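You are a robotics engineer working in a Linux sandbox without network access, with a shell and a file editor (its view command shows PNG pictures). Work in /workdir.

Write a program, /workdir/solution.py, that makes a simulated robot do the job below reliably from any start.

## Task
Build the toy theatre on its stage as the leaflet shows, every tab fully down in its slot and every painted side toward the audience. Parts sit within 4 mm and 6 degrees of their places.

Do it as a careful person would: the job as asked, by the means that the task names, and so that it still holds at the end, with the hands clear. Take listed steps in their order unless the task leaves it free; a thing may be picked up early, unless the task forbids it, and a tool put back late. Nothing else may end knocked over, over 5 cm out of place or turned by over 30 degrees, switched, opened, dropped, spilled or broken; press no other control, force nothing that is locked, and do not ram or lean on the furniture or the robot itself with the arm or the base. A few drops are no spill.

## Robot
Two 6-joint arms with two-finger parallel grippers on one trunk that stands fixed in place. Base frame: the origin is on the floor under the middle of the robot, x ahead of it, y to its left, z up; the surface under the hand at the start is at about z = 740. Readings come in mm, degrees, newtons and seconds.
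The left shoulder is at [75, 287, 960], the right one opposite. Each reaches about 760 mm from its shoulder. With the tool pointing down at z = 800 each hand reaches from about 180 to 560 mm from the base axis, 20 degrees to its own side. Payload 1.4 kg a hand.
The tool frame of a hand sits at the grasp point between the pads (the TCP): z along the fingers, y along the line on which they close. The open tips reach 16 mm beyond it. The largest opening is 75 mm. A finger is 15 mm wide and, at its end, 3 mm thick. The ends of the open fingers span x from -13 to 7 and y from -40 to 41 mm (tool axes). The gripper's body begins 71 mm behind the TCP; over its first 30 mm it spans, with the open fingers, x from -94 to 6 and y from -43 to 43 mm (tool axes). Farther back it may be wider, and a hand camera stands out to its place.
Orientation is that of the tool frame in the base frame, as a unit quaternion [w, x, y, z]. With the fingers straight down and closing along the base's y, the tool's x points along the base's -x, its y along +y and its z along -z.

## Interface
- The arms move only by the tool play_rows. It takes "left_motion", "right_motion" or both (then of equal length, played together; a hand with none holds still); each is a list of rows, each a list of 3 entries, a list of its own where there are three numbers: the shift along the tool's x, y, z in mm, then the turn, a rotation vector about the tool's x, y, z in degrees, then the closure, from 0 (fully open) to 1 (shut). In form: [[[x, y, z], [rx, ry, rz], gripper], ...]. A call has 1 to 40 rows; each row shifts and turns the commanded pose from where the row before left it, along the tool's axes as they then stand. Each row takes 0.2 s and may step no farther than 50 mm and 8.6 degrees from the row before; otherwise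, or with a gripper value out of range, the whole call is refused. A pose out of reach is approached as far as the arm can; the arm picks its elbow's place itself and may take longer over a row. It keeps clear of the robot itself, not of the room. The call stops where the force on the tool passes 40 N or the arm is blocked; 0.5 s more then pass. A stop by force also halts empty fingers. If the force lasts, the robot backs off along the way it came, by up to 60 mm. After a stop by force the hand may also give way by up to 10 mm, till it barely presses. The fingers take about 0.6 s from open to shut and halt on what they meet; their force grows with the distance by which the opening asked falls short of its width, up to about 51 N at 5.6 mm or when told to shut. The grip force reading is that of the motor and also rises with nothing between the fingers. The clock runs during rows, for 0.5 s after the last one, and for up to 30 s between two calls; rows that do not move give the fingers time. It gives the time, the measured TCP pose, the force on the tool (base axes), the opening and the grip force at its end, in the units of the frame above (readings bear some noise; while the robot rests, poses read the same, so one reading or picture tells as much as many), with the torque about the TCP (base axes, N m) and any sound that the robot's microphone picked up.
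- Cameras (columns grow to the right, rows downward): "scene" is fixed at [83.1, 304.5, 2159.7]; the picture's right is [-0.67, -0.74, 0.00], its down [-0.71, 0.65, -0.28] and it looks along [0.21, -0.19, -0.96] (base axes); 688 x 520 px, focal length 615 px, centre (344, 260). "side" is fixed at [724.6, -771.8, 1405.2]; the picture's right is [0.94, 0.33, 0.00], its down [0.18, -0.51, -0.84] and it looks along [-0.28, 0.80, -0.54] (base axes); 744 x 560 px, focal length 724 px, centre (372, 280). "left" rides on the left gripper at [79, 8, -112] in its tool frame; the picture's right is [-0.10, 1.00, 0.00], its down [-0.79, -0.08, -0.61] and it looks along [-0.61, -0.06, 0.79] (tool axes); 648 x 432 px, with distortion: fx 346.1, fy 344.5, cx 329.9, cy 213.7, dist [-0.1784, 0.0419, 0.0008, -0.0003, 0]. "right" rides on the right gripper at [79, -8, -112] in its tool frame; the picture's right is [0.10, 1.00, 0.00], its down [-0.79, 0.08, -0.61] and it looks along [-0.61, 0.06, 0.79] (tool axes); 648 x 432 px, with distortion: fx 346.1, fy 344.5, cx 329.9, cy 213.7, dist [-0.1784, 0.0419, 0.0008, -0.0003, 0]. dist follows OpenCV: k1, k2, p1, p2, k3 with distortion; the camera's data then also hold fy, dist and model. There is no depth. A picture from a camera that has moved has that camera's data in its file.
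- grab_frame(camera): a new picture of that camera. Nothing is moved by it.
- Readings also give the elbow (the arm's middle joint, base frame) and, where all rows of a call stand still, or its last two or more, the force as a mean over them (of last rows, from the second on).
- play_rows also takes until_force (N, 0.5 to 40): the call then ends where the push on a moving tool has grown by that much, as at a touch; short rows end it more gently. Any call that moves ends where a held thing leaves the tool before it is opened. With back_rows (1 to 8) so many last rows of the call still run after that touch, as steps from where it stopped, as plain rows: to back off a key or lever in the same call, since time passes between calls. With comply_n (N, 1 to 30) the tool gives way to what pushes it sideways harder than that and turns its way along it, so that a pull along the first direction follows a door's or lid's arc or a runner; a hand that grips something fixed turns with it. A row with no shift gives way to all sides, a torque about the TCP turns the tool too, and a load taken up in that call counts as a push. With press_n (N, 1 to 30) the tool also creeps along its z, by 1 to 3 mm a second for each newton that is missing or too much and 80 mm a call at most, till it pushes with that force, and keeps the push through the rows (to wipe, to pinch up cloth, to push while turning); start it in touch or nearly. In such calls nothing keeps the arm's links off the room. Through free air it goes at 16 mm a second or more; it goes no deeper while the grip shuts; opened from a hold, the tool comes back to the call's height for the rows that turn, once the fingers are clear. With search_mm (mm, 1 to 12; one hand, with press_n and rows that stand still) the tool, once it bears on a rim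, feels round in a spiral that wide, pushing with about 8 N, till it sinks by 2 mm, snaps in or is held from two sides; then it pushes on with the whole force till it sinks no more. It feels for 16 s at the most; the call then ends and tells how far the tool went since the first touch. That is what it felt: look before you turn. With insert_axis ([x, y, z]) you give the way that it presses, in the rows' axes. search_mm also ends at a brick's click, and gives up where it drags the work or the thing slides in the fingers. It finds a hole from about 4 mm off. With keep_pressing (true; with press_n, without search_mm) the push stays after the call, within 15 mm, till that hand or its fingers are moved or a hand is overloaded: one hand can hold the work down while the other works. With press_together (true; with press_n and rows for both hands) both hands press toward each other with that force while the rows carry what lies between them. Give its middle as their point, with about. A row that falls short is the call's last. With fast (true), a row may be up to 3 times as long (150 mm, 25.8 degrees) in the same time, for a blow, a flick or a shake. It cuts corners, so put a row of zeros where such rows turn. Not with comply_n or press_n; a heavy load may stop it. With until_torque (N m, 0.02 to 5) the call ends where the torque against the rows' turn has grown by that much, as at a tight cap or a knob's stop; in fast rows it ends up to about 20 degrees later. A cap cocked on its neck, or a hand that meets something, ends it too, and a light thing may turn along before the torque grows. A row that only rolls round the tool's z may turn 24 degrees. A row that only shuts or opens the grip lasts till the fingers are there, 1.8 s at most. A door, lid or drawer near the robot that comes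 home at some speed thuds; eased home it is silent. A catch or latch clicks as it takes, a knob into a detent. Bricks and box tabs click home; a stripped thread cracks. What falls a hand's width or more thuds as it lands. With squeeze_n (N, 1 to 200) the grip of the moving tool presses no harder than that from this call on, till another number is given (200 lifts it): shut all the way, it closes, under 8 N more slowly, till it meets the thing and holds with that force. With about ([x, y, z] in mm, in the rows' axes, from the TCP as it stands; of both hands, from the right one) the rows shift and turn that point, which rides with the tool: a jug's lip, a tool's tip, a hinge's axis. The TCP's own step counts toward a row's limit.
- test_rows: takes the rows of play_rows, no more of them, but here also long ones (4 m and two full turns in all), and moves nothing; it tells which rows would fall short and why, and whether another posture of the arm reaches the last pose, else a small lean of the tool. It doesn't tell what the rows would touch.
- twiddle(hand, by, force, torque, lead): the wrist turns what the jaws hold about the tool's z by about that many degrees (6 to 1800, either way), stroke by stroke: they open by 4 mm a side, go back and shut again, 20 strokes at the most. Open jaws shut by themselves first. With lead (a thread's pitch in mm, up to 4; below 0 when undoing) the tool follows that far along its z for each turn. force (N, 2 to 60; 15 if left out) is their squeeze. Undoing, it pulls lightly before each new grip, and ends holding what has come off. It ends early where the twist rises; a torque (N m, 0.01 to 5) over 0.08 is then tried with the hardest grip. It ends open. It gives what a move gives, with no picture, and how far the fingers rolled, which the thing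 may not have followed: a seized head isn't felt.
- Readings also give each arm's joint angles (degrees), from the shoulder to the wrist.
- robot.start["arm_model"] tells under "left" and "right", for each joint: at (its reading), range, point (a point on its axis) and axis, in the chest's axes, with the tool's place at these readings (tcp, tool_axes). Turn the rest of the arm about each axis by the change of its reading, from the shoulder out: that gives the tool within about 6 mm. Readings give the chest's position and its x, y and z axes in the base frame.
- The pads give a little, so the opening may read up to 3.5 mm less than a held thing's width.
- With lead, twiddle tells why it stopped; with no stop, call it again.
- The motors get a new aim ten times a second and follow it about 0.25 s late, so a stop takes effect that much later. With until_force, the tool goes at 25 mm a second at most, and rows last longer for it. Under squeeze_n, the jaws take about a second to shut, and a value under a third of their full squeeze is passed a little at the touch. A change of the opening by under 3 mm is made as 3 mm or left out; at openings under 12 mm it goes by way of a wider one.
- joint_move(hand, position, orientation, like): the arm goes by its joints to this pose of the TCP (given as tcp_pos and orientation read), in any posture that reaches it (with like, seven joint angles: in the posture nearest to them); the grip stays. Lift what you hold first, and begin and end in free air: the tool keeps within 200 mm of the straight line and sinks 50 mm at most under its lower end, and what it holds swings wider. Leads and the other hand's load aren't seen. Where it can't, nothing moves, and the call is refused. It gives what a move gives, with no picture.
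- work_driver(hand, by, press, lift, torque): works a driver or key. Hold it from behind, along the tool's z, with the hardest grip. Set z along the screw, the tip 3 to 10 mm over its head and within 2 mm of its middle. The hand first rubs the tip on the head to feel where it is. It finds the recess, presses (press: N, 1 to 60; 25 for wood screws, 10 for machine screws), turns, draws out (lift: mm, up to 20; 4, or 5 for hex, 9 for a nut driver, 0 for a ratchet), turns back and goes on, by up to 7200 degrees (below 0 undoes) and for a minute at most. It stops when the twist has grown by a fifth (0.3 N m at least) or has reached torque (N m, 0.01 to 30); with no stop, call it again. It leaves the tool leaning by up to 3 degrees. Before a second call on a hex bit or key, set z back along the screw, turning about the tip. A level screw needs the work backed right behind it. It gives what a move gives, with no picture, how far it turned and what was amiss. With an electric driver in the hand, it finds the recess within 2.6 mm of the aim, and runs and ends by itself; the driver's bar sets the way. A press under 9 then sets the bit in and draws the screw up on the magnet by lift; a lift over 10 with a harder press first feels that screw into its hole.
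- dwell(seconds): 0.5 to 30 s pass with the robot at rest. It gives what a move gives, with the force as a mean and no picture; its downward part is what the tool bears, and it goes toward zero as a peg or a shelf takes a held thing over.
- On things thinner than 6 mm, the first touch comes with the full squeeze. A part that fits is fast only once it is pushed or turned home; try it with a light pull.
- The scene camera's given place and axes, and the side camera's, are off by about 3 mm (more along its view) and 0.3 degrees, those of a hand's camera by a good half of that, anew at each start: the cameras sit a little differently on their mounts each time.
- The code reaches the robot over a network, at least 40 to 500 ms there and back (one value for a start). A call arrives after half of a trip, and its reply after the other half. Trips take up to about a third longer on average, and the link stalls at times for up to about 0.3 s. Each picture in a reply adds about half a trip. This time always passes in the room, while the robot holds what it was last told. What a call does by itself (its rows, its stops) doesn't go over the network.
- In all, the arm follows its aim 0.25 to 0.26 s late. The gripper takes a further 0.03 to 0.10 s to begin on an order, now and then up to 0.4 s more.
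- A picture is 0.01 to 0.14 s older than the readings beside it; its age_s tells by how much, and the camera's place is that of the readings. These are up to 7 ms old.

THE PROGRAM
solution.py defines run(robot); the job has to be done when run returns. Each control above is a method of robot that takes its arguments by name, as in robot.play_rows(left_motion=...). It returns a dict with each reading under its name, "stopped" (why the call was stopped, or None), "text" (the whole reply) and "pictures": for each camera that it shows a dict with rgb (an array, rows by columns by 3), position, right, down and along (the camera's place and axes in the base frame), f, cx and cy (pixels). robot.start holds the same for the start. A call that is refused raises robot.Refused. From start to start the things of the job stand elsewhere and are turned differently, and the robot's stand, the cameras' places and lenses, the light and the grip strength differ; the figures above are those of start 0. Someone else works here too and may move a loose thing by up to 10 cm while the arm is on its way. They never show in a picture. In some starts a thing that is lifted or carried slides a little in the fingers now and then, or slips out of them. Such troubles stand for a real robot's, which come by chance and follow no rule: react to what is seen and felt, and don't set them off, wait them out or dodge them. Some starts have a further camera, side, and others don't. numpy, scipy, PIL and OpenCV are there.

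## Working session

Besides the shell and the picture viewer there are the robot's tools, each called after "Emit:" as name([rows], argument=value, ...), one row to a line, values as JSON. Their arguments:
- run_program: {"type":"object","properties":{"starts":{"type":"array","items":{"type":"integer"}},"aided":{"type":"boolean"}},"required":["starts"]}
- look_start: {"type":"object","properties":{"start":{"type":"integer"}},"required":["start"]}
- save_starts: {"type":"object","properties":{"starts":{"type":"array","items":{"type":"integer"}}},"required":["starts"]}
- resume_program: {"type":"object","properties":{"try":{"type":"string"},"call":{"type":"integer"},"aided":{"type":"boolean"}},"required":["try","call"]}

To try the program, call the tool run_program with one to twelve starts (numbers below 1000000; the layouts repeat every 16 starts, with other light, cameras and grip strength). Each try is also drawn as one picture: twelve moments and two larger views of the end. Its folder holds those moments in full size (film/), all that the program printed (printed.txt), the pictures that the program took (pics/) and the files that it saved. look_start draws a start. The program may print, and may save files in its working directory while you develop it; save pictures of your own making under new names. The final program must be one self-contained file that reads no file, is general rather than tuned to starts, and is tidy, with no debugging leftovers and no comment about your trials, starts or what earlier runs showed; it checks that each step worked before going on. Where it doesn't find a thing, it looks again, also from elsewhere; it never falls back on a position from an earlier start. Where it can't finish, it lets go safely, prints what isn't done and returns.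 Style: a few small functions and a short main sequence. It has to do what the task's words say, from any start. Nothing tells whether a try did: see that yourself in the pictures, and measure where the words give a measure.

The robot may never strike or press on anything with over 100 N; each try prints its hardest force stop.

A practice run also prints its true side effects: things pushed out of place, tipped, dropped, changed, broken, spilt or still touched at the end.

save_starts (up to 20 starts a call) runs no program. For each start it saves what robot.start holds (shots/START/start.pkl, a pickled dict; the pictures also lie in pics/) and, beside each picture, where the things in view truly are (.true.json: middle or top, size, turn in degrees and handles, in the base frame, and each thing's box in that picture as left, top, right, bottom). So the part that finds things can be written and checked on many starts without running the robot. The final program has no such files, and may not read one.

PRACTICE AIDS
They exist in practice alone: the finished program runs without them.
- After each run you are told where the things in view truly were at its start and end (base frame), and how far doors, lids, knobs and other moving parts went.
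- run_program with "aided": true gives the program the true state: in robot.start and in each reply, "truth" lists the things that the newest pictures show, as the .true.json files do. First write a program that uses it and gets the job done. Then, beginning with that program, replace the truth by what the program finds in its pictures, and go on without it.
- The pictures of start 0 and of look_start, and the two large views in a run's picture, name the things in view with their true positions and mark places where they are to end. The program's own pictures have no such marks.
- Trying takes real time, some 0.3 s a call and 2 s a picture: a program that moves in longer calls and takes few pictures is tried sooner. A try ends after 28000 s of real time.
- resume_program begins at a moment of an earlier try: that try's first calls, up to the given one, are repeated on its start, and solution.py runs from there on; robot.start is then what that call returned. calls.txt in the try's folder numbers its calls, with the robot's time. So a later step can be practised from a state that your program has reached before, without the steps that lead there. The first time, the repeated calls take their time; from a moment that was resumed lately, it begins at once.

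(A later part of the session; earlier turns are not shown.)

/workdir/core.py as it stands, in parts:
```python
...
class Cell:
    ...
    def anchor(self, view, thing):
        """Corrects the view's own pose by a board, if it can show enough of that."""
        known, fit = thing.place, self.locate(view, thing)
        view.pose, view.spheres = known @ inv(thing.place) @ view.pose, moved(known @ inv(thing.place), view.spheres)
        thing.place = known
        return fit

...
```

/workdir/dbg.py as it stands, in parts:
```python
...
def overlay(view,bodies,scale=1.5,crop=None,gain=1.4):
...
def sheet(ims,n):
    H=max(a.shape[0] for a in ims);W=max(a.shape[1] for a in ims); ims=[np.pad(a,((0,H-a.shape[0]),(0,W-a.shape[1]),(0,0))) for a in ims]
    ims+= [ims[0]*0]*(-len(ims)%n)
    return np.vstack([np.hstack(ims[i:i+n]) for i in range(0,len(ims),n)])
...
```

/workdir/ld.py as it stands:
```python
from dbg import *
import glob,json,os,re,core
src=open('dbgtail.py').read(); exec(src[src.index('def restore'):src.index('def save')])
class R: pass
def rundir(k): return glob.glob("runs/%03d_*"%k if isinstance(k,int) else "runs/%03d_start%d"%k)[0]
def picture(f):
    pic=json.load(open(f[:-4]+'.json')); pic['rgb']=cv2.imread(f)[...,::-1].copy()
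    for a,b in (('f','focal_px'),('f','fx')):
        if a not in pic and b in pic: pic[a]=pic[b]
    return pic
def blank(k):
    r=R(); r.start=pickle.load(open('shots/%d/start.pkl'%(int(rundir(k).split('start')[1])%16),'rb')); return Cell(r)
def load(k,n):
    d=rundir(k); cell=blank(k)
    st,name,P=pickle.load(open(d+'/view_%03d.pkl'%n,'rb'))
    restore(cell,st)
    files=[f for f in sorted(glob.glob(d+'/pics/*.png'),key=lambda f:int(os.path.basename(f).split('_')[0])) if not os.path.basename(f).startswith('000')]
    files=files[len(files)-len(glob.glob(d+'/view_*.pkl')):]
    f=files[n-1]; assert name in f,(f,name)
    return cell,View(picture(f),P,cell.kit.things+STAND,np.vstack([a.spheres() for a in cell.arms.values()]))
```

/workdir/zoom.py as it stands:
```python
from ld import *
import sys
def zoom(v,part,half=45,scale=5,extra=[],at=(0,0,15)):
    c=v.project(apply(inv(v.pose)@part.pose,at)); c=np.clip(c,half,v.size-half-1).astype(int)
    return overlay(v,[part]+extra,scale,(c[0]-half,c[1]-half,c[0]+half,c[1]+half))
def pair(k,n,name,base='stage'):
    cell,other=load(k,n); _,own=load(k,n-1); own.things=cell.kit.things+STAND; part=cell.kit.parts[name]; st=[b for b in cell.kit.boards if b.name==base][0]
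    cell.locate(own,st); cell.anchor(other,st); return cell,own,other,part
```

Emit:
run_program(starts=[37,39,36,42,32,44,33,35])

```text
start 37: the program ran to its end; ended at 1576 s after 503 calls; force stops 0; side effects: none; picture: runs/022_start37/film.png
truly, at the start (base frame, mm): toy stage middle [446.0, -85.0, 760.0], turned -90.0 degrees; cream bridge middle [421.0, 247.0, 795.0], turned -90.0 degrees; black gondola middle [366.0, 145.0, 781.0], turned -90.0 degrees; teal wave strip middle [311.0, 239.0, 771.0], turned -90.0 degrees; red harlequin figure middle [365.0, -395.0, 791.0], turned -90.0 degrees; pink lady figure middle [365.0, -451.0, 791.0], turned -90.0 degrees; white clown figure middle [366.0, -283.0, 794.0], turned -90.0 degrees; black doctor figure middle [365.0, -339.0, 792.0], turned -90.0 degrees; orange house middle [476.0, 127.0, 822.0], turned -90.0 degrees; pink house middle [476.0, 217.0, 822.0], turned -90.0 degrees; blue backdrop middle [533.0, 197.0, 829.0], turned -90.0 degrees; left red curtain middle [531.0, -297.0, 822.0], turned -90.0 degrees; right red curtain middle [530.0, -376.0, 822.0], turned -90.0 degrees; gold mask crest middle [310.0, -366.0, 784.0], turned -90.0 degrees; striped column middle [475.0, -412.0, 829.0], turned -90.0 degrees; striped column middle [475.0, -459.0, 829.0], turned -90.0 degrees
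truly, at the end (base frame, mm): toy stage middle [446.0, -85.0, 760.0], turned -90.0 degrees; cream bridge middle [504.0, -85.0, 800.0], turned -90.0 degrees; black gondola middle [476.0, -85.0, 786.0], turned -90.0 degrees; teal wave strip middle [448.0, -85.0, 776.0], turned -90.0 degrees; red harlequin figure middle [420.0, -30.0, 796.0], turned -90.0 degrees; pink lady figure middle [420.0, -67.0, 796.0], turned -90.0 degrees; white clown figure middle [420.0, -103.0, 799.0], turned -90.0 degrees; black doctor figure middle [420.0, -139.0, 797.0], turned -90.0 degrees; orange house middle [504.0, 0.0, 827.0], turned -90.0 degrees; pink house middle [507.0, -169.0, 827.0], turned -90.0 degrees; blue backdrop middle [532.0, -84.0, 834.0], turned -90.0 degrees; left red curtain middle [392.0, 8.0, 827.0], turned -90.0 degrees; right red curtain middle [392.0, -176.0, 827.0], turned -90.0 degrees; gold mask crest middle [364.0, -84.0, 939.0], turned -90.0 degrees; striped column middle [364.0, 32.0, 834.0], turned -90.0 degrees; striped column middle [363.0, -200.0, 834.0], turned -90.0 degrees
!TROUBLE the beam is not seen where it should be t1339 c427 p128 r1485 ['pick', 'approach', 'locate', 'find', 'find']
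!find failed v128 beam
done t1576 c503 p150 r1738

start 39: the program ran to its end; ended at 1816 s after 647 calls; force stops 0; side effects: th column0 is still touched; picture: runs/022_start39/film.png
truly, at the start (base frame, mm): toy stage middle [480.0, 154.0, 760.0], turned -90.0 degrees; cream bridge middle [453.0, 486.0, 795.0], turned -90.0 degrees; black gondola middle [399.0, 383.0, 781.0], turned -90.0 degrees; teal wave strip middle [343.0, 477.0, 771.0], turned -90.0 degrees; red harlequin figure middle [402.0, -157.0, 791.0], turned -90.0 degrees; pink lady figure middle [403.0, -213.0, 791.0], turned -90.0 degrees; white clown figure middle [402.0, -45.0, 794.0], turned -90.0 degrees; black doctor figure middle [402.0, -101.0, 792.0], turned -90.0 degrees; orange house middle [509.0, 366.0, 822.0], turned -90.0 degrees; pink house middle [508.0, 456.0, 822.0], turned -90.0 degrees; blue backdrop middle [565.0, 436.0, 829.0], turned -90.0 degrees; left red curtain middle [567.0, -58.0, 822.0], turned -90.0 degrees; right red curtain middle [567.0, -138.0, 822.0], turned -90.0 degrees; gold mask crest middle [347.0, -129.0, 784.0], turned -90.0 degrees; striped column middle [512.0, -173.0, 829.0], turned -90.0 degrees; striped column middle [513.0, -220.0, 829.0], turned -90.0 degrees
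truly, at the end (base frame, mm): toy stage middle [429.0, 153.0, 760.0], turned -89.0 degrees; cream bridge middle [487.0, 154.0, 800.0], turned -89.0 degrees; black gondola middle [459.0, 153.0, 786.0], turned -89.0 degrees; teal wave strip middle [431.0, 153.0, 776.0], turned -89.0 degrees; red harlequin figure middle [403.0, 206.0, 796.0], turned -89.0 degrees; pink lady figure middle [403.0, 170.0, 796.0], turned -90.0 degrees; white clown figure middle [404.0, 134.0, 799.0], turned -89.0 degrees; black doctor figure middle [404.0, 98.0, 797.0], turned -89.0 degrees; orange house middle [486.0, 237.0, 827.0], turned -89.0 degrees; pink house middle [488.0, 70.0, 827.0], turned -89.0 degrees; blue backdrop middle [515.0, 154.0, 834.0], turned -89.0 degrees; left red curtain middle [374.0, 244.0, 827.0], turned -89.0 degrees; right red curtain middle [376.0, 61.0, 827.0], turned -89.0 degrees; gold mask crest middle [318.0, -131.0, 784.0], turned -88.0 degrees; striped column middle [333.0, 270.0, 845.0], turned -86.0 degrees; striped column middle [485.0, -219.0, 829.0], turned -88.0 degrees
!TROUBLE a place is out of reach t1791 c642 p158 r1924 ['attempt', 'set_part', 'insert', 'settle', 'need']
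!TROUBLE a place is out of reach t1814 c646 p159 r1943 ['attempt', 'set_part', 'insert', 'travel', 'need']
!TROUBLE a place is out of reach t1814 c647 p160 r1946 ['attempt', 'set_part', 'insert', 'travel', 'need']
!FAILED left column a place is out of reach
rt
    cell.travel(arm, tool(22))
    ~~~~~~~~~~~^^^^^^^^^^^^^^^
  File "solution.py", line 828, in travel
    if not self.held(other) and self.apart(arm, self.bulk(arm, arm.need(T), width)) < 60:
                                                               ~~~~~~~~^^^
  File "solution.py", line 626, in need
    raise Trouble("a place is out of reach")
<run_path>.Trouble: a place is out of reach

start 36: the program ran to its end; ended at 1717 s after 488 calls; force stops 0; side effects: th crest is still touched; picture: runs/022_start36/film.png
truly, at the start (base frame, mm): toy stage middle [388.0, 46.0, 760.0], turned -91.0 degrees; cream bridge middle [371.0, 379.0, 795.0], turned -91.0 degrees; black gondola middle [313.0, 277.0, 781.0], turned -91.0 degrees; teal wave strip middle [261.0, 373.0, 771.0], turned -91.0 degrees; red harlequin figure middle [300.0, -262.0, 791.0], turned -91.0 degrees; pink lady figure middle [299.0, -318.0, 791.0], turned -91.0 degrees; white clown figure middle [303.0, -151.0, 794.0], turned -91.0 degrees; black doctor figure middle [301.0, -207.0, 792.0], turned -91.0 degrees; orange house middle [423.0, 257.0, 822.0], turned -91.0 degrees; pink house middle [425.0, 347.0, 822.0], turned -91.0 degrees; blue backdrop middle [481.0, 326.0, 829.0], turned -91.0 degrees; left red curtain middle [467.0, -168.0, 822.0], turned -91.0 degrees; right red curtain middle [465.0, -248.0, 822.0], turned -91.0 degrees; gold mask crest middle [246.0, -233.0, 784.0], turned -91.0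 degrees; striped column middle [410.0, -282.0, 829.0], turned -91.0 degrees; striped column middle [408.0, -329.0, 829.0], turned -91.0 degrees
truly, at the end (base frame, mm): toy stage middle [388.0, 46.0, 760.0], turned -92.0 degrees; cream bridge middle [446.0, 45.0, 800.0], turned -92.0 degrees; black gondola middle [417.0, 45.0, 786.0], turned -92.0 degrees; teal wave strip middle [389.0, 46.0, 776.0], turned -91.0 degrees; red harlequin figure middle [363.0, 101.0, 796.0], turned -92.0 degrees; pink lady figure middle [362.0, 65.0, 796.0], turned -92.0 degrees; white clown figure middle [361.0, 28.0, 799.0], turned -92.0 degrees; black doctor figure middle [360.0, -8.0, 797.0], turned -92.0 degrees; orange house middle [448.0, 129.0, 827.0], turned -92.0 degrees; pink house middle [443.0, -40.0, 827.0], turned -92.0 degrees; blue backdrop middle [474.0, 44.0, 834.0], turned -92.0 degrees; left red curtain middle [336.0, 140.0, 827.0], turned -92.0 degrees; right red curtain middle [331.0, -44.0, 827.0], turned -92.0 degrees; gold mask crest middle [307.0, 48.0, 961.0], turned -92.0 degrees; striped column middle [310.0, 149.0, 836.0], turned -76.0 degrees; striped column middle [354.0, -151.0, 776.0], turned -168.0 degrees
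! c448 heard thud
!TROUBLE the beam is not seen where it should be t1537 c451 p129 r1685 ['set_beam', 'set_part', 'release', 'find', 'find']
!find failed v129 beam
!TROUBLE the beam is not seen where it should be t1629 c470 p133 r1770 ['insert', 'watch', 'both_views', 'find', 'find']
!TROUBLE the beam is not seen where it should be t1717 c488 p139 r1875 ['insert', 'watch', 'both_views', 'find', 'find']
!find failed v139 beam
!FAILED crest the beam is not seen where it should be
m, holder)
  File "solution.py", line 1219, in both_views
    find(views, holder, IN_SLOT, SLOT_SEARCHES, 12)
    ~~~~^^^^^^^^^^^^^^^^^^^^^^^^^^^^^^^^^^^^^^^^^^^
  File "solution.py", line 1523, in find
    fit=_find(views,body,*a)
  File "solution.py", line 493, in find
    raise Trouble(f"the {body.name} is not seen where it should be")
<run_path>.Trouble: the beam is not seen where it should be

start 42: the program ran to its end; ended at 2063 s after 765 calls; force stops 0; side effects: none; picture: runs/022_start42/film.png
truly, at the start (base frame, mm): toy stage middle [523.0, 52.0, 760.0], turned -90.0 degrees; cream bridge middle [496.0, 384.0, 795.0], turned -90.0 degrees; black gondola middle [442.0, 281.0, 781.0], turned -90.0 degrees; teal wave strip middle [386.0, 374.0, 771.0], turned -90.0 degrees; red harlequin figure middle [446.0, -259.0, 791.0], turned -90.0 degrees; pink lady figure middle [446.0, -315.0, 791.0], turned -90.0 degrees; white clown figure middle [445.0, -147.0, 794.0], turned -90.0 degrees; black doctor figure middle [445.0, -204.0, 792.0], turned -90.0 degrees; orange house middle [552.0, 264.0, 822.0], turned -90.0 degrees; pink house middle [551.0, 354.0, 822.0], turned -90.0 degrees; blue backdrop middle [608.0, 334.0, 829.0], turned -90.0 degrees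; left red curtain middle [610.0, -160.0, 822.0], turned -90.0 degrees; right red curtain middle [611.0, -239.0, 822.0], turned -90.0 degrees; gold mask crest middle [391.0, -231.0, 784.0], turned -90.0 degrees; striped column middle [556.0, -275.0, 829.0], turned -90.0 degrees; striped column middle [556.0, -322.0, 829.0], turned -90.0 degrees
truly, at the end (base frame, mm): toy stage middle [532.0, 51.0, 760.0], turned -89.0 degrees; cream bridge middle [590.0, 52.0, 800.0], turned -89.0 degrees; black gondola middle [562.0, 50.0, 786.0], turned -89.0 degrees; teal wave strip middle [534.0, 50.0, 776.0], turned -89.0 degrees; red harlequin figure middle [505.0, 104.0, 796.0], turned -89.0 degrees; pink lady figure middle [506.0, 68.0, 796.0], turned -89.0 degrees; white clown figure middle [507.0, 32.0, 799.0], turned -89.0 degrees; black doctor figure middle [507.0, -4.0, 797.0], turned -89.0 degrees; orange house middle [589.0, 135.0, 827.0], turned -89.0 degrees; pink house middle [592.0, -33.0, 827.0], turned -89.0 degrees; blue backdrop middle [614.0, 52.0, 834.0], turned -89.0 degrees; left red curtain middle [477.0, 142.0, 827.0], turned -89.0 degrees; right red curtain middle [480.0, -42.0, 827.0], turned -89.0 degrees; gold mask crest middle [451.0, 49.0, 939.0], turned -89.0 degrees; striped column middle [448.0, 165.0, 834.0], turned -88.0 degrees; striped column middle [452.0, -67.0, 834.0], turned -81.0 degrees
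done t2063 c765 p169 r2127

start 32: the program ran to its end; ended at 2590 s after 861 calls; force stops 0; side effects: none; picture: runs/022_start32/film.png
truly, at the start (base frame, mm): toy stage middle [485.0, 40.0, 760.0], turned -90.0 degrees; cream bridge middle [460.0, 372.0, 795.0], turned -90.0 degrees; black gondola middle [405.0, 270.0, 781.0], turned -90.0 degrees; teal wave strip middle [350.0, 364.0, 771.0], turned -90.0 degrees; red harlequin figure middle [405.0, -270.0, 791.0], turned -90.0 degrees; pink lady figure middle [405.0, -326.0, 791.0], turned -90.0 degrees; white clown figure middle [405.0, -158.0, 794.0], turned -90.0 degrees; black doctor figure middle [405.0, -215.0, 792.0], turned -90.0 degrees; orange house middle [515.0, 252.0, 822.0], turned -90.0 degrees; pink house middle [515.0, 342.0, 822.0], turned -90.0 degrees; blue backdrop middle [572.0, 322.0, 829.0], turned -90.0 degrees; left red curtain middle [570.0, -172.0, 822.0], turned -90.0 degrees; right red curtain middle [570.0, -252.0, 822.0], turned -90.0 degrees; gold mask crest middle [350.0, -242.0, 784.0], turned -90.0 degrees; striped column middle [515.0, -287.0, 829.0], turned -90.0 degrees; striped column middle [515.0, -334.0, 829.0], turned -90.0 degrees
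truly, at the end (base frame, mm): toy stage middle [484.0, 37.0, 760.0], turned -90.0 degrees; cream bridge middle [542.0, 38.0, 800.0], turned -90.0 degrees; black gondola middle [514.0, 37.0, 786.0], turned -90.0 degrees; teal wave strip middle [486.0, 37.0, 776.0], turned -90.0 degrees; red harlequin figure middle [457.0, 92.0, 796.0], turned -90.0 degrees; pink lady figure middle [458.0, 55.0, 796.0], turned -90.0 degrees; white clown figure middle [458.0, 19.0, 799.0], turned -90.0 degrees; black doctor figure middle [458.0, -17.0, 797.0], turned -90.0 degrees; orange house middle [545.0, 121.0, 827.0], turned -90.0 degrees; pink house middle [545.0, -47.0, 827.0], turned -90.0 degrees; blue backdrop middle [574.0, 37.0, 834.0], turned -90.0 degrees; left red curtain middle [426.0, 130.0, 827.0], turned -90.0 degrees; right red curtain middle [433.0, -54.0, 827.0], turned -90.0 degrees; gold mask crest middle [402.0, 39.0, 939.0], turned -90.0 degrees; striped column middle [402.0, 154.0, 834.0], turned -91.0 degrees; striped column middle [402.0, -78.0, 834.0], turned -86.0 degrees
!TROUBLE it does not go into its place t2361 c765 p198 r2722 ['run', 'main', 'attempt', 'set_part', 'insert']
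done t2589 c861 p212 r2941

start 44: the program ran to its end; ended at 2234 s after 792 calls; force stops 0; side effects: none; picture: runs/022_start44/film.png
truly, at the start (base frame, mm): toy stage middle [530.0, 111.0, 760.0], turned -89.0 degrees; cream bridge middle [499.0, 443.0, 795.0], turned -89.0 degrees; black gondola middle [446.0, 339.0, 781.0], turned -89.0 degrees; teal wave strip middle [389.0, 433.0, 771.0], turned -89.0 degrees; red harlequin figure middle [455.0, -200.0, 791.0], turned -89.0 degrees; pink lady figure middle [455.0, -257.0, 791.0], turned -89.0 degrees; white clown figure middle [453.0, -89.0, 794.0], turned -89.0 degrees; black doctor figure middle [454.0, -145.0, 792.0], turned -89.0 degrees; orange house middle [556.0, 323.0, 822.0], turned -89.0 degrees; pink house middle [555.0, 414.0, 822.0], turned -89.0 degrees; blue backdrop middle [612.0, 394.0, 829.0], turned -89.0 degrees; left red curtain middle [618.0, -100.0, 822.0], turned -89.0 degrees; right red curtain middle [619.0, -179.0, 822.0], turned -89.0 degrees; gold mask crest middle [399.0, -173.0, 784.0], turned -89.0 degrees; striped column middle [565.0, -215.0, 829.0], turned -89.0 degrees; striped column middle [566.0, -262.0, 829.0], turned -89.0 degrees
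truly, at the end (base frame, mm): toy stage middle [529.0, 109.0, 760.0], turned -87.0 degrees; cream bridge middle [589.0, 111.0, 800.0], turned -87.0 degrees; black gondola middle [574.0, 112.0, 792.0], turned -90.0 degrees; teal wave strip middle [531.0, 108.0, 776.0], turned -87.0 degrees; red harlequin figure middle [500.0, 161.0, 796.0], turned -87.0 degrees; pink lady figure middle [502.0, 125.0, 796.0], turned -87.0 degrees; white clown figure middle [504.0, 89.0, 799.0], turned -87.0 degrees; black doctor figure middle [505.0, 53.0, 797.0], turned -87.0 degrees; orange house middle [583.0, 195.0, 827.0], turned -87.0 degrees; pink house middle [591.0, 27.0, 827.0], turned -87.0 degrees; blue backdrop middle [611.0, 112.0, 834.0], turned -87.0 degrees; left red curtain middle [474.0, 198.0, 827.0], turned -87.0 degrees; right red curtain middle [476.0, 15.0, 827.0], turned -87.0 degrees; gold mask crest middle [447.0, 105.0, 939.0], turned -88.0 degrees; striped column middle [442.0, 221.0, 834.0], turned -86.0 degrees; striped column middle [452.0, -11.0, 834.0], turned -88.0 degrees
done t2233 c792 p164 r2307

start 33: the program ran to its end; ended at 1647 s after 498 calls; force stops 0; side effects: none; picture: runs/022_start33/film.png
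truly, at the start (base frame, mm): toy stage middle [388.0, 21.0, 760.0], turned -92.0 degrees; cream bridge middle [371.0, 354.0, 795.0], turned -92.0 degrees; black gondola middle [314.0, 253.0, 781.0], turned -92.0 degrees; teal wave strip middle [261.0, 348.0, 771.0], turned -92.0 degrees; red harlequin figure middle [299.0, -287.0, 791.0], turned -92.0 degrees; pink lady figure middle [298.0, -343.0, 791.0], turned -92.0 degrees; white clown figure middle [302.0, -175.0, 794.0], turned -92.0 degrees; black doctor figure middle [301.0, -232.0, 792.0], turned -92.0 degrees; orange house middle [423.0, 232.0, 822.0], turned -92.0 degrees; pink house middle [426.0, 322.0, 822.0], turned -92.0 degrees; blue backdrop middle [482.0, 301.0, 829.0], turned -92.0 degrees; left red curtain middle [467.0, -193.0, 822.0], turned -92.0 degrees; right red curtain middle [465.0, -273.0, 822.0], turned -92.0 degrees; gold mask crest middle [245.0, -257.0, 784.0], turned -92.0 degrees; striped column middle [409.0, -307.0, 829.0], turned -92.0 degrees; striped column middle [408.0, -354.0, 829.0], turned -92.0 degrees
truly, at the end (base frame, mm): toy stage middle [388.0, 21.0, 760.0], turned -92.0 degrees; cream bridge middle [446.0, 19.0, 800.0], turned -91.0 degrees; black gondola middle [418.0, 20.0, 786.0], turned -92.0 degrees; teal wave strip middle [390.0, 20.0, 776.0], turned -92.0 degrees; red harlequin figure middle [363.0, 76.0, 796.0], turned -92.0 degrees; pink lady figure middle [362.0, 39.0, 796.0], turned -92.0 degrees; white clown figure middle [361.0, 3.0, 799.0], turned -92.0 degrees; black doctor figure middle [360.0, -33.0, 797.0], turned -92.0 degrees; orange house middle [446.0, 103.0, 827.0], turned -92.0 degrees; pink house middle [440.0, -65.0, 827.0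], turned -92.0 degrees; blue backdrop middle [474.0, 19.0, 834.0], turned -92.0 degrees; left red curtain middle [336.0, 114.0, 827.0], turned -92.0 degrees; right red curtain middle [334.0, -69.0, 827.0], turned -92.0 degrees; gold mask crest middle [305.0, 23.0, 939.0], turned -92.0 degrees; striped column middle [309.0, 139.0, 834.0], turned -91.0 degrees; striped column middle [303.0, -93.0, 834.0], turned -92.0 degrees
done t1647 c498 p141 r1777

start 35: the program ran to its end; ended at 2084 s after 617 calls; force stops 0; side effects: none; picture: runs/022_start35/film.png
truly, at the start (base frame, mm): toy stage middle [392.0, 112.0, 760.0], turned -89.0 degrees; cream bridge middle [363.0, 444.0, 795.0], turned -89.0 degrees; black gondola middle [309.0, 341.0, 781.0], turned -89.0 degrees; teal wave strip middle [253.0, 435.0, 771.0], turned -89.0 degrees; red harlequin figure middle [315.0, -198.0, 791.0], turned -89.0 degrees; pink lady figure middle [315.0, -255.0, 791.0], turned -89.0 degrees; white clown figure middle [314.0, -87.0, 794.0], turned -89.0 degrees; black doctor figure middle [314.0, -143.0, 792.0], turned -89.0 degrees; orange house middle [419.0, 325.0, 822.0], turned -89.0 degrees; pink house middle [419.0, 415.0, 822.0], turned -89.0 degrees; blue backdrop middle [476.0, 395.0, 829.0], turned -89.0 degrees; left red curtain middle [479.0, -99.0, 822.0], turned -89.0 degrees; right red curtain middle [480.0, -178.0, 822.0], turned -89.0 degrees; gold mask crest middle [259.0, -171.0, 784.0], turned -89.0 degrees; striped column middle [425.0, -214.0, 829.0], turned -89.0 degrees; striped column middle [425.0, -261.0, 829.0], turned -89.0 degrees
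truly, at the end (base frame, mm): toy stage middle [392.0, 112.0, 760.0], turned -89.0 degrees; cream bridge middle [449.0, 113.0, 800.0], turned -89.0 degrees; black gondola middle [422.0, 112.0, 786.0], turned -90.0 degrees; teal wave strip middle [394.0, 112.0, 776.0], turned -89.0 degrees; red harlequin figure middle [365.0, 166.0, 796.0], turned -89.0 degrees; pink lady figure middle [366.0, 130.0, 796.0], turned -90.0 degrees; white clown figure middle [366.0, 94.0, 799.0], turned -89.0 degrees; black doctor figure middle [366.0, 57.0, 797.0], turned -89.0 degrees; orange house middle [449.0, 197.0, 827.0], turned -89.0 degrees; pink house middle [454.0, 29.0, 827.0], turned -90.0 degrees; blue backdrop middle [482.0, 113.0, 834.0], turned -89.0 degrees; left red curtain middle [337.0, 204.0, 827.0], turned -90.0 degrees; right red curtain middle [338.0, 20.0, 827.0], turned -89.0 degrees; gold mask crest middle [310.0, 112.0, 939.0], turned -89.0 degrees; striped column middle [308.0, 228.0, 834.0], turned -164.0 degrees; striped column middle [311.0, -4.0, 834.0], turned -88.0 degrees
!TROUBLE the beam is not seen where it should be t156 c40 p16 r138 ['inspect_beam', 'read_beam', 'locate', 'find', 'find']
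!find failed v16 beam
! c205 left hand out of reach, approached as far as the arm can row 6 (row 6: the arm would meet the other arm; short by 3.0 mm an
! c206 left hand out of reach, approached as far as the arm can row 4 (row 4: the arm would meet the other arm; short by 8.0 mm an
!find failed v151 beam
!TROUBLE the beam is not seen where it should be t1805 c535 p151 r1990 ['inspect_beam', 'read_beam', 'locate', 'find', 'find']
!find failed v151 beam
done t2083 c617 p176 r2266
```

```bash
cd /workdir; sed -n '/== left column/,$p' runs/022_start39/log.txt | cut -c1-150 | head -50; echo; sed -n '/== left column/,$p' runs/022_start36/log.txt | cut -c1-150 | grep -v "^       loc" | head -90
```

```text
== left column t1508 c522 p129 r1636
   pick left column t1508 c522 p129 r1637 left cost 11.2 pinch(0,105) z=(0.66,-0.38,-0.64) open 47
       grip 0 18.4
   insert t1549 c531 p130 r1657 stage [-82. 116.   0.]
       loc v131 stage n181 0.89 at[-51.7  -0.5  -1.3   0.2   0.1   0.1]
       loc v132 stage n122 0.86 at[-54.1   2.    1.1   0.2  -0.2  -0.1]
     fit v132 left col n156 0.69 d[0.21, 0.1, 0.23] mv[ 2.1 -0.5  9.6 -0.3 -1.  -0.1]
       tab 4.55 h 15.1 [-4.6 -0.5  3.1  0.   0.7 -0. ]
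       tab 4.61 h 15.0 [-4.6 -1.   3.  -0.2  0.9  0. ]
       tab 4.98 h 13.9 [-5.  -1.2  1.9 -0.2  1.1 -0.2]
       tab 5.63 h 13.0 [-5.6 -0.7  0.9 -0.2  1.   0.1]
       tab 4.95 h 14.0 [-4.9  0.2  2.  -0.1  1.1  0.2]
       loc v133 stage n213 0.90 at[-52.3  -1.   -0.9   0.2   0.    0.1]
       loc v134 stage n127 0.87 at[-53.7   0.4   0.5   0.2  -0.1  -0.1]
     fit v134 left col n171 0.73 d[0.22, 0.09, 0.25] mv[-0.4  1.3 -0.   0.4 -0.1 -0.1]
       tab 5.15 h 13.6 [-5.1  1.5  1.6 -0.   1.1  0.2]
       tab 4.19 h 15.3 [-4.2 -1.   3.2 -0.4  0.7 -0.2]
       tab 5.58 h 14.2 [-5.6 -0.3  2.2 -0.1  1.2 -0.1]
       tab 5.63 h 12.6 [-5.6 -1.   0.6 -0.2  0.9 -0.1]
       tab 5.00 h 13.2 [-5.  -1.4  1.2  0.   1.   0.2]
       tab 2.83 h 14.6 [-2.8 -0.9  2.6 -0.2  0.7  0. ]
       loc v135 stage n217 0.93 at[-52.2  -1.4  -0.9   0.1   0.    0.1]
       loc v136 stage n100 0.87 at[-53.7  -0.3   0.5   0.1  -0.1  -0.3]
     fit v136 left col n167 0.72 d[0.22, 0.09, 0.25] mv[ 0.7  0.6 -0.   0.3 -0.1 -0.1]
       tab 2.72 h 14.8 [-2.7 -0.9  2.8 -0.2  0.8  0.1]
       tab 4.19 h 15.1 [-4.2  0.3  3.1  0.   0.6 -0. ]
       tab 3.70 h 13.6 [-3.7 -0.2  1.6 -0.2  0.8 -0.1]
       tab 2.45 h 13.9 [-2.4  0.6  1.9  0.1  0.7 -0. ]
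       tab 5.48 h 15.2 [-5.5 -0.2  3.2 -0.2  0.9  0.1]
       tab 5.08 h 14.0 [-5.1  0.8  2.   0.1  0.8 -0. ]
       loc v137 stage n224 0.92 at[-52.2  -1.   -0.9   0.2   0.    0.1]
       loc v138 stage n107 0.87 at[-53.5  -0.8   0.5   0.   -0.1  -0.3]
     fit v138 left col n164 0.71 d[0.22, 0.09, 0.24] mv[ 0.4  0.8  0.   0.4  0.  -0.1]
       tab 5.03 h 14.0 [-5.   0.7  2.   0.1  1.  -0.1]
       tab 5.59 h 14.8 [-5.6 -0.8  2.8 -0.1  0.8 -0.2]
       tab 4.63 h 12.8 [-4.6 -0.5  0.8 -0.   1.1  0.1]
       tab 5.25 h 12.8 [-5.2 -1.3  0.8 -0.2  1.1 -0.2]
       tab 5.59 h 13.9 [-5.6 -0.8  1.9 -0.1  1.   0.3]
       tab 4.95 h 14.0 [-4.9 -0.6  2.  -0.2  0.7 -0.2]
       loc v139 stage n206 0.92 at[-52.3  -1.3  -0.7   0.2  -0.    0. ]
       loc v140 stage n123 0.87 at[-53.4  -1.3   0.6   0.2  -0.   -0.2]
     fit v140 left col n181 0.75 d[0.22, 0.1, 0.25] mv[ 0.3  1.  -0.   0.3 -0.3 -0.1]
       tab 5.15 h 13.9 [-5.1 -0.2  1.9 -0.2  0.7 -0.1]
       tab 2.81 h 11.3 [ 1.4 -2.8 -0.8 -0.7 -0.5 -0.3]
       rub 1.5
       tab 2.98 h 12.7 [-1.4  3.   0.7  0.2  0.  -0.6]
       rub 2.5
       tab 4.56 h 13.0 [-3.3  4.6  1.   0.1  0.3 -0.1]
       tab 4.56 h 13.0 [-3.3  4.6  1.   0.1  0.3 -0.1]
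       tab 5.67 h 13.9 [-5.7  0.3  1.9  0.1  0.9  0. ]

== left column t1191 c358 p104 r1344
   pick left column t1191 c358 p104 r1346 right cost 7.3 pinch(-0,105) z=(0.50,-0.00,-0.87) open 39
       grip 0 18.4
   insert t1215 c365 p105 r1360 stage [-82. 116.   0.]
     fit v107 left col n166 0.65 d[0.22, 0.12, 0.22] mv[-1.7  1.8  1.4  0.8 -0.6 -0.3]
       tab 1.98 h 13.3 [-1.7 -2.   1.2 -0.6  0.4 -0. ]
       tab 0.66 h 15.7 [-0.6 -0.5  3.7 -0.2  0.1  0.3]
     fit v109 left col n189 0.72 d[0.26, 0.11, 0.25] mv[-0.1  1.7  0.1  0.7  0.2 -0.3]
       tab 0.87 h 15.4 [-0.9 -0.8  3.4 -0.3  0.4  0.3]
       tab 1.22 h 19.4 [ 0.4  1.2  7.4  0.1 -0.2  0.1]
       tab 1.91 h 13.8 [-1.9 -1.1  1.8 -0.3  0.3  0.1]
       tab 0.43 h 13.3 [ 0.1 -0.4  1.3 -0.1 -0.1  0.2]
     fit v111 left col n159 0.64 d[0.28, 0.11, 0.25] mv[ 0.1  1.6 -0.3  0.7 -0.3 -0.3]
       tab 0.67 h 13.2 [-0.2 -0.7  1.2 -0.  -0.4  0.2]
       tab 0.18 h 7.2 [-0.2  0.  -4.8  0.  -0.5  0.1]
       rub 1.5
       tab 0.76 h 0.6 [ -0.3  -0.8 -11.4  -0.2  -0.2   0.1]
       tab 0.76 h 0.6 [ -0.3  -0.8 -11.4  -0.2  -0.2   0.1]
       tab 1.13 h 0.2 [ -1.1   0.4 -11.8   0.1  -0.3  -0.1]
       grip 47 47.2
     fit v113 left col n287 0.73 d[0.13, 0.09, 0.16] mv[-0.1  0.1  0.8 -0.  -0.7 -0.3]
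   released left column True [-0.1  0.1  0.8 -0.  -0.7 -0.3]
== right column t1297 c389 p113 r1462
   pick right column t1297 c389 p113 r1464 right cost 5.3 pinch(0,105) z=(0.15,0.09,-0.98) open 47
       grip 0 18.1
   insert t1333 c397 p114 r1484 stage [ -82. -116.    0.]
     fit v116 right co n176 0.80 d[0.3, 0.16, 0.29] mv[ 0.3  0.6  0.4 -0.4  0.9 -0. ]
       tab 0.30 h 16.0 [ 0.3  0.2  4.  -0.   0.  -0.1]
     fit v118 right co n161 0.78 d[0.32, 0.15, 0.34] mv[-0.4  0.3  1.   0.8 -0.8 -0. ]
       tab 0.44 h 16.6 [ 0.2  0.4  4.6  0.7 -0.8  0. ]
       tab 0.53 h 3.6 [-0.5  0.4 -8.4  0.6 -0.8  0.1]
       tab 0.53 h 3.6 [-0.5  0.4 -8.4  0.6 -0.8  0.1]
       tab 0.53 h 3.6 [-0.5  0.4 -8.4  0.6 -0.8  0.1]
       tab 0.71 h 0.4 [ -0.7   0.6 -11.6   0.6  -0.8   0.1]
       grip 47 47.0
     fit v120 right co n266 0.75 d[0.14, 0.11, 0.23] mv[-0.3 -0.   0.4 -0.  -0.   0.3]
   released right column True [-0.3 -0.   0.4 -0.  -0.   0.3]
       spot [-188.   -32.   -21.5    0.     0.     3. ]
     fit v122 beam n339 0.93 d[0.32, 0.18, 0.53] mv[ 0.  -1.1  0.4 -0.6  1.7  0.6]
     fit v122 beam n279 0.75 d[0.41, 0.19, 0.59] mv[-1.2  1.2  0.8  0.4  0.7  0.6]
     fit v122 beam n197 0.62 d[0.72, 0.32, 1.22] mv[-1.3 -1.   0.2 -0.3 -1.1 -0.1]
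     fit v122 beam n274 0.80 d[0.51, 0.27, 0.81] mv[-9.6 11.7 -5.8  0.2 -0.3  0.1]
     fit v122 beam n235 0.76 d[0.53, 0.28, 0.77] mv[-0.4 -0.8 -0.2  0.7  0.2 -0.8]
     fit v122 beam n301 0.99 d[0.42, 0.24, 0.7] mv[ 0.6  0.9 -0.2 -0.6 -1.6 -0.6]
     fit v122 beam n271 0.89 d[0.41, 0.27, 0.73] mv[-3.1 -0.1  1.6  1.1  2.7  1.5]
     fit v122 beam n189 0.70 d[0.78, 0.33, 1.32] mv[-1.4  1.  -0.  -0.3  1.   0.1]
beam t1454 c425 p122 r1598 [-188.   -32.   -21.5    0.     0.     3. ]
== beam t1454 c425 p122 r1600
   pick beam t1454 c425 p122 r1604 right cost 10.4 pinch(0,24) z=(-0.32,0.51,-0.80) open 36
     fit v123 beam n163 0.72 d[0.2, 0.85, 0.37] mv[-1.   2.1  0.9  0.3  0.4  0.9]
       grip 0 21.3
   insert t1496 c434 p123 r1626 stage [-82.6   0.1 126. ]
     fit v125 beam n330 0.88 d[0.11, 0.04, 0.08] mv[-0.1  7.9  2.   0.1 -0.4 -0.2]
       tab 1.82 h 12.6 [-1.5 -0.2  0.5 -0.1  0.   0.1]
       tab 0.78 h 13.3 [-0.3  0.   0.9  0.2  0.1  0.2]
       tab 0.70 h 11.3 [-0.6 -0.4 -1.3 -0.3  0.3  0. ]
     fit v127 beam n324 0.95 d[0.11, 0.05, 0.08] mv[-0.1  0.2  0.1 -0.  -0.4 -0.1]
       tab 0.80 h 10.8 [-0.1 -0.8 -1.9 -0.3  0.3  0.1]
       tab 0.58 h 2.6 [ 0.3 -0.6 -9.9 -0.3  0.3  0.1]
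       tab 0.58 h 2.6 [ 0.3 -0.6 -9.9 -0.3  0.3  0.1]
       tab 0.58 h 2.6 [ 0.3 -0.6 -9.9 -0.3  0.3  0.1]
       tab 1.07 h -0.7 [  1.    0.9 -12.7  -0.    0.1   0. ]
   ! c448 heard thud
       grip 50.0 50.2
   !TROUBLE the beam is not seen where it should be t1537 c451 p129 r1685 ['set_beam', 'set_part', 'release', 'find', 'find']
   !find failed v129 beam
Trying again: the beam is not seen where it should be.
== beam t1572 c456 p130 r1705
== crest t1572 c456 p130 r1705
   pick crest t1572 c456 p130 r1705 right cost 4.9 pinch(0,27) z=(-0.00,0.34,-0.94) open 29
       grip 0 2.2
   insert t1593 c463 p131 r1720 beam [ 0.  0. 24.]
   !TROUBLE the beam is not seen where it should be t1629 c470 p133 r1770 ['insert', 'watch', 'both_views', 'find', 'find']
   !find failed v133 beam
Trying again: the beam is not seen where it should be.
== crest t1649 c473 p134 r1789
   insert t1649 c473 p134 r1789 beam [ 0.  0. 24.]
   !TROUBLE the beam is not seen where it should be t1672 c479 p136 r1820 ['insert', 'watch', 'both_views', 'find', 'find']
   !find failed v136 beam
Trying again: the beam is not seen where it should be.
== crest t1694 c482 p137 r1840
   insert t1694 c482 p137 r1840 beam [ 0.  0. 24.]
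   !TROUBLE the beam is not seen where it should be t1717 c488 p139 r1875 ['insert', 'watch', 'both_views', 'find', 'find']
   !find failed v139 beam
!FAILED crest the beam is not seen where it should be
Traceback (most recent call last):
  File "solution.py", line 1551, in run
    try: main(robot); print('done',stamp()); save('end')
         ~~~~^^^^^^^
  File "solution.py", line 1558, in main
```

View /workdir/runs/022_start36/film.png

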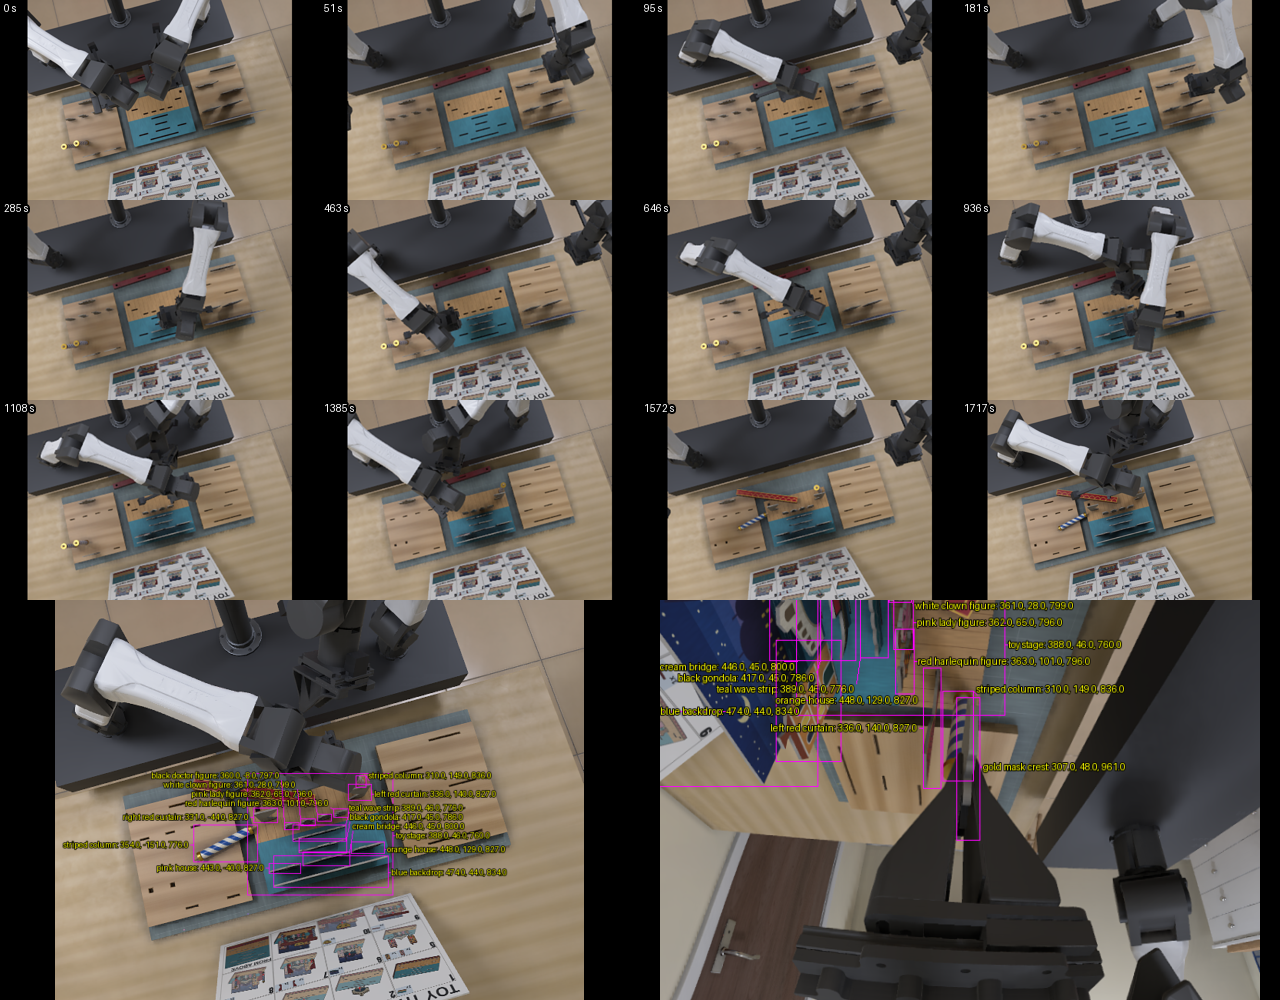

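```bash
cd /workdir; cat > sh.py <<'E'
"""sh.py run start thing views...: overlays"""
from ld import *
import sys
k=(int(sys.argv[1]),int(sys.argv[2])); names=sys.argv[3].split(','); ims=[]
for n in map(int,sys.argv[4:]):
    cell,v=load(k,n)
    bodies=[b for b in cell.kit.things if b.name in names]
    for b in cell.kit.boards:
        if b.name in names:
            try: cell.anchor(v,b)
            except Trouble: pass
    im=overlay(v,bodies,1.0,(60,40,782,520) if v.size[0]>800 else None,1.2); cv2.putText(im,str(n),(5,20),0,0.7,(0,255,255),2); ims.append(im)
cv2.imwrite('v/sh.png',sheet(ims,2))
E
python3 sh.py 22 36 beam,stage 126 127 128 129
```

```text
(no output)
```

View /workdir/v/sh.png

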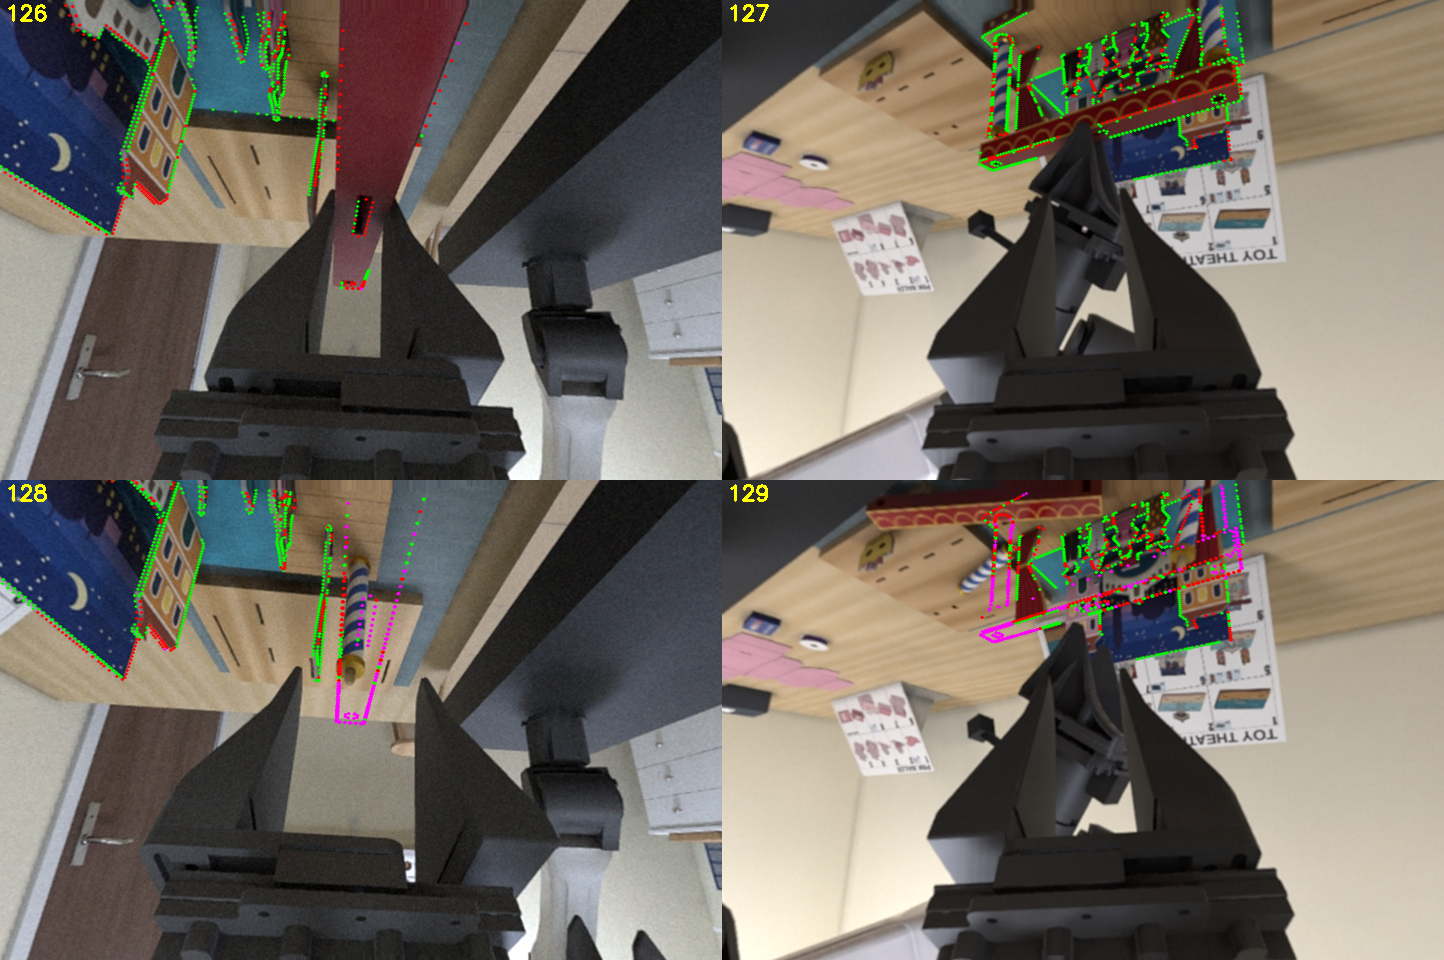

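```bash
cd /workdir; sed -n '440,452p' runs/022_start36/calls.txt; cat > t64.py <<'E'
from zoom import *
ims=[]
for k,n in (((22,36),127),((22,36),125)):
    cell,own,other,part=pair(k,n,'beam')
    for y in (116,-116):
        ims.append(zoom(other,part,40,8,[cell.kit.stage],(0,y,0)))
cv2.imwrite('v/sh.png',sheet(ims,2))
E
python3 t64.py
```

```text
440 1520.5 s grab_frame
441 1525.1 s play_rows
442 1527.2 s play_rows
443 1529.3 s play_rows
444 1529.5 s grab_frame
445 1529.8 s grab_frame
446 1531.9 s play_rows
447 1533.0 s play_rows
448 1534.9 s play_rows
449 1537.2 s play_rows
450 1537.3 s grab_frame
451 1537.6 s grab_frame
452 1554.5 s play_rows
```

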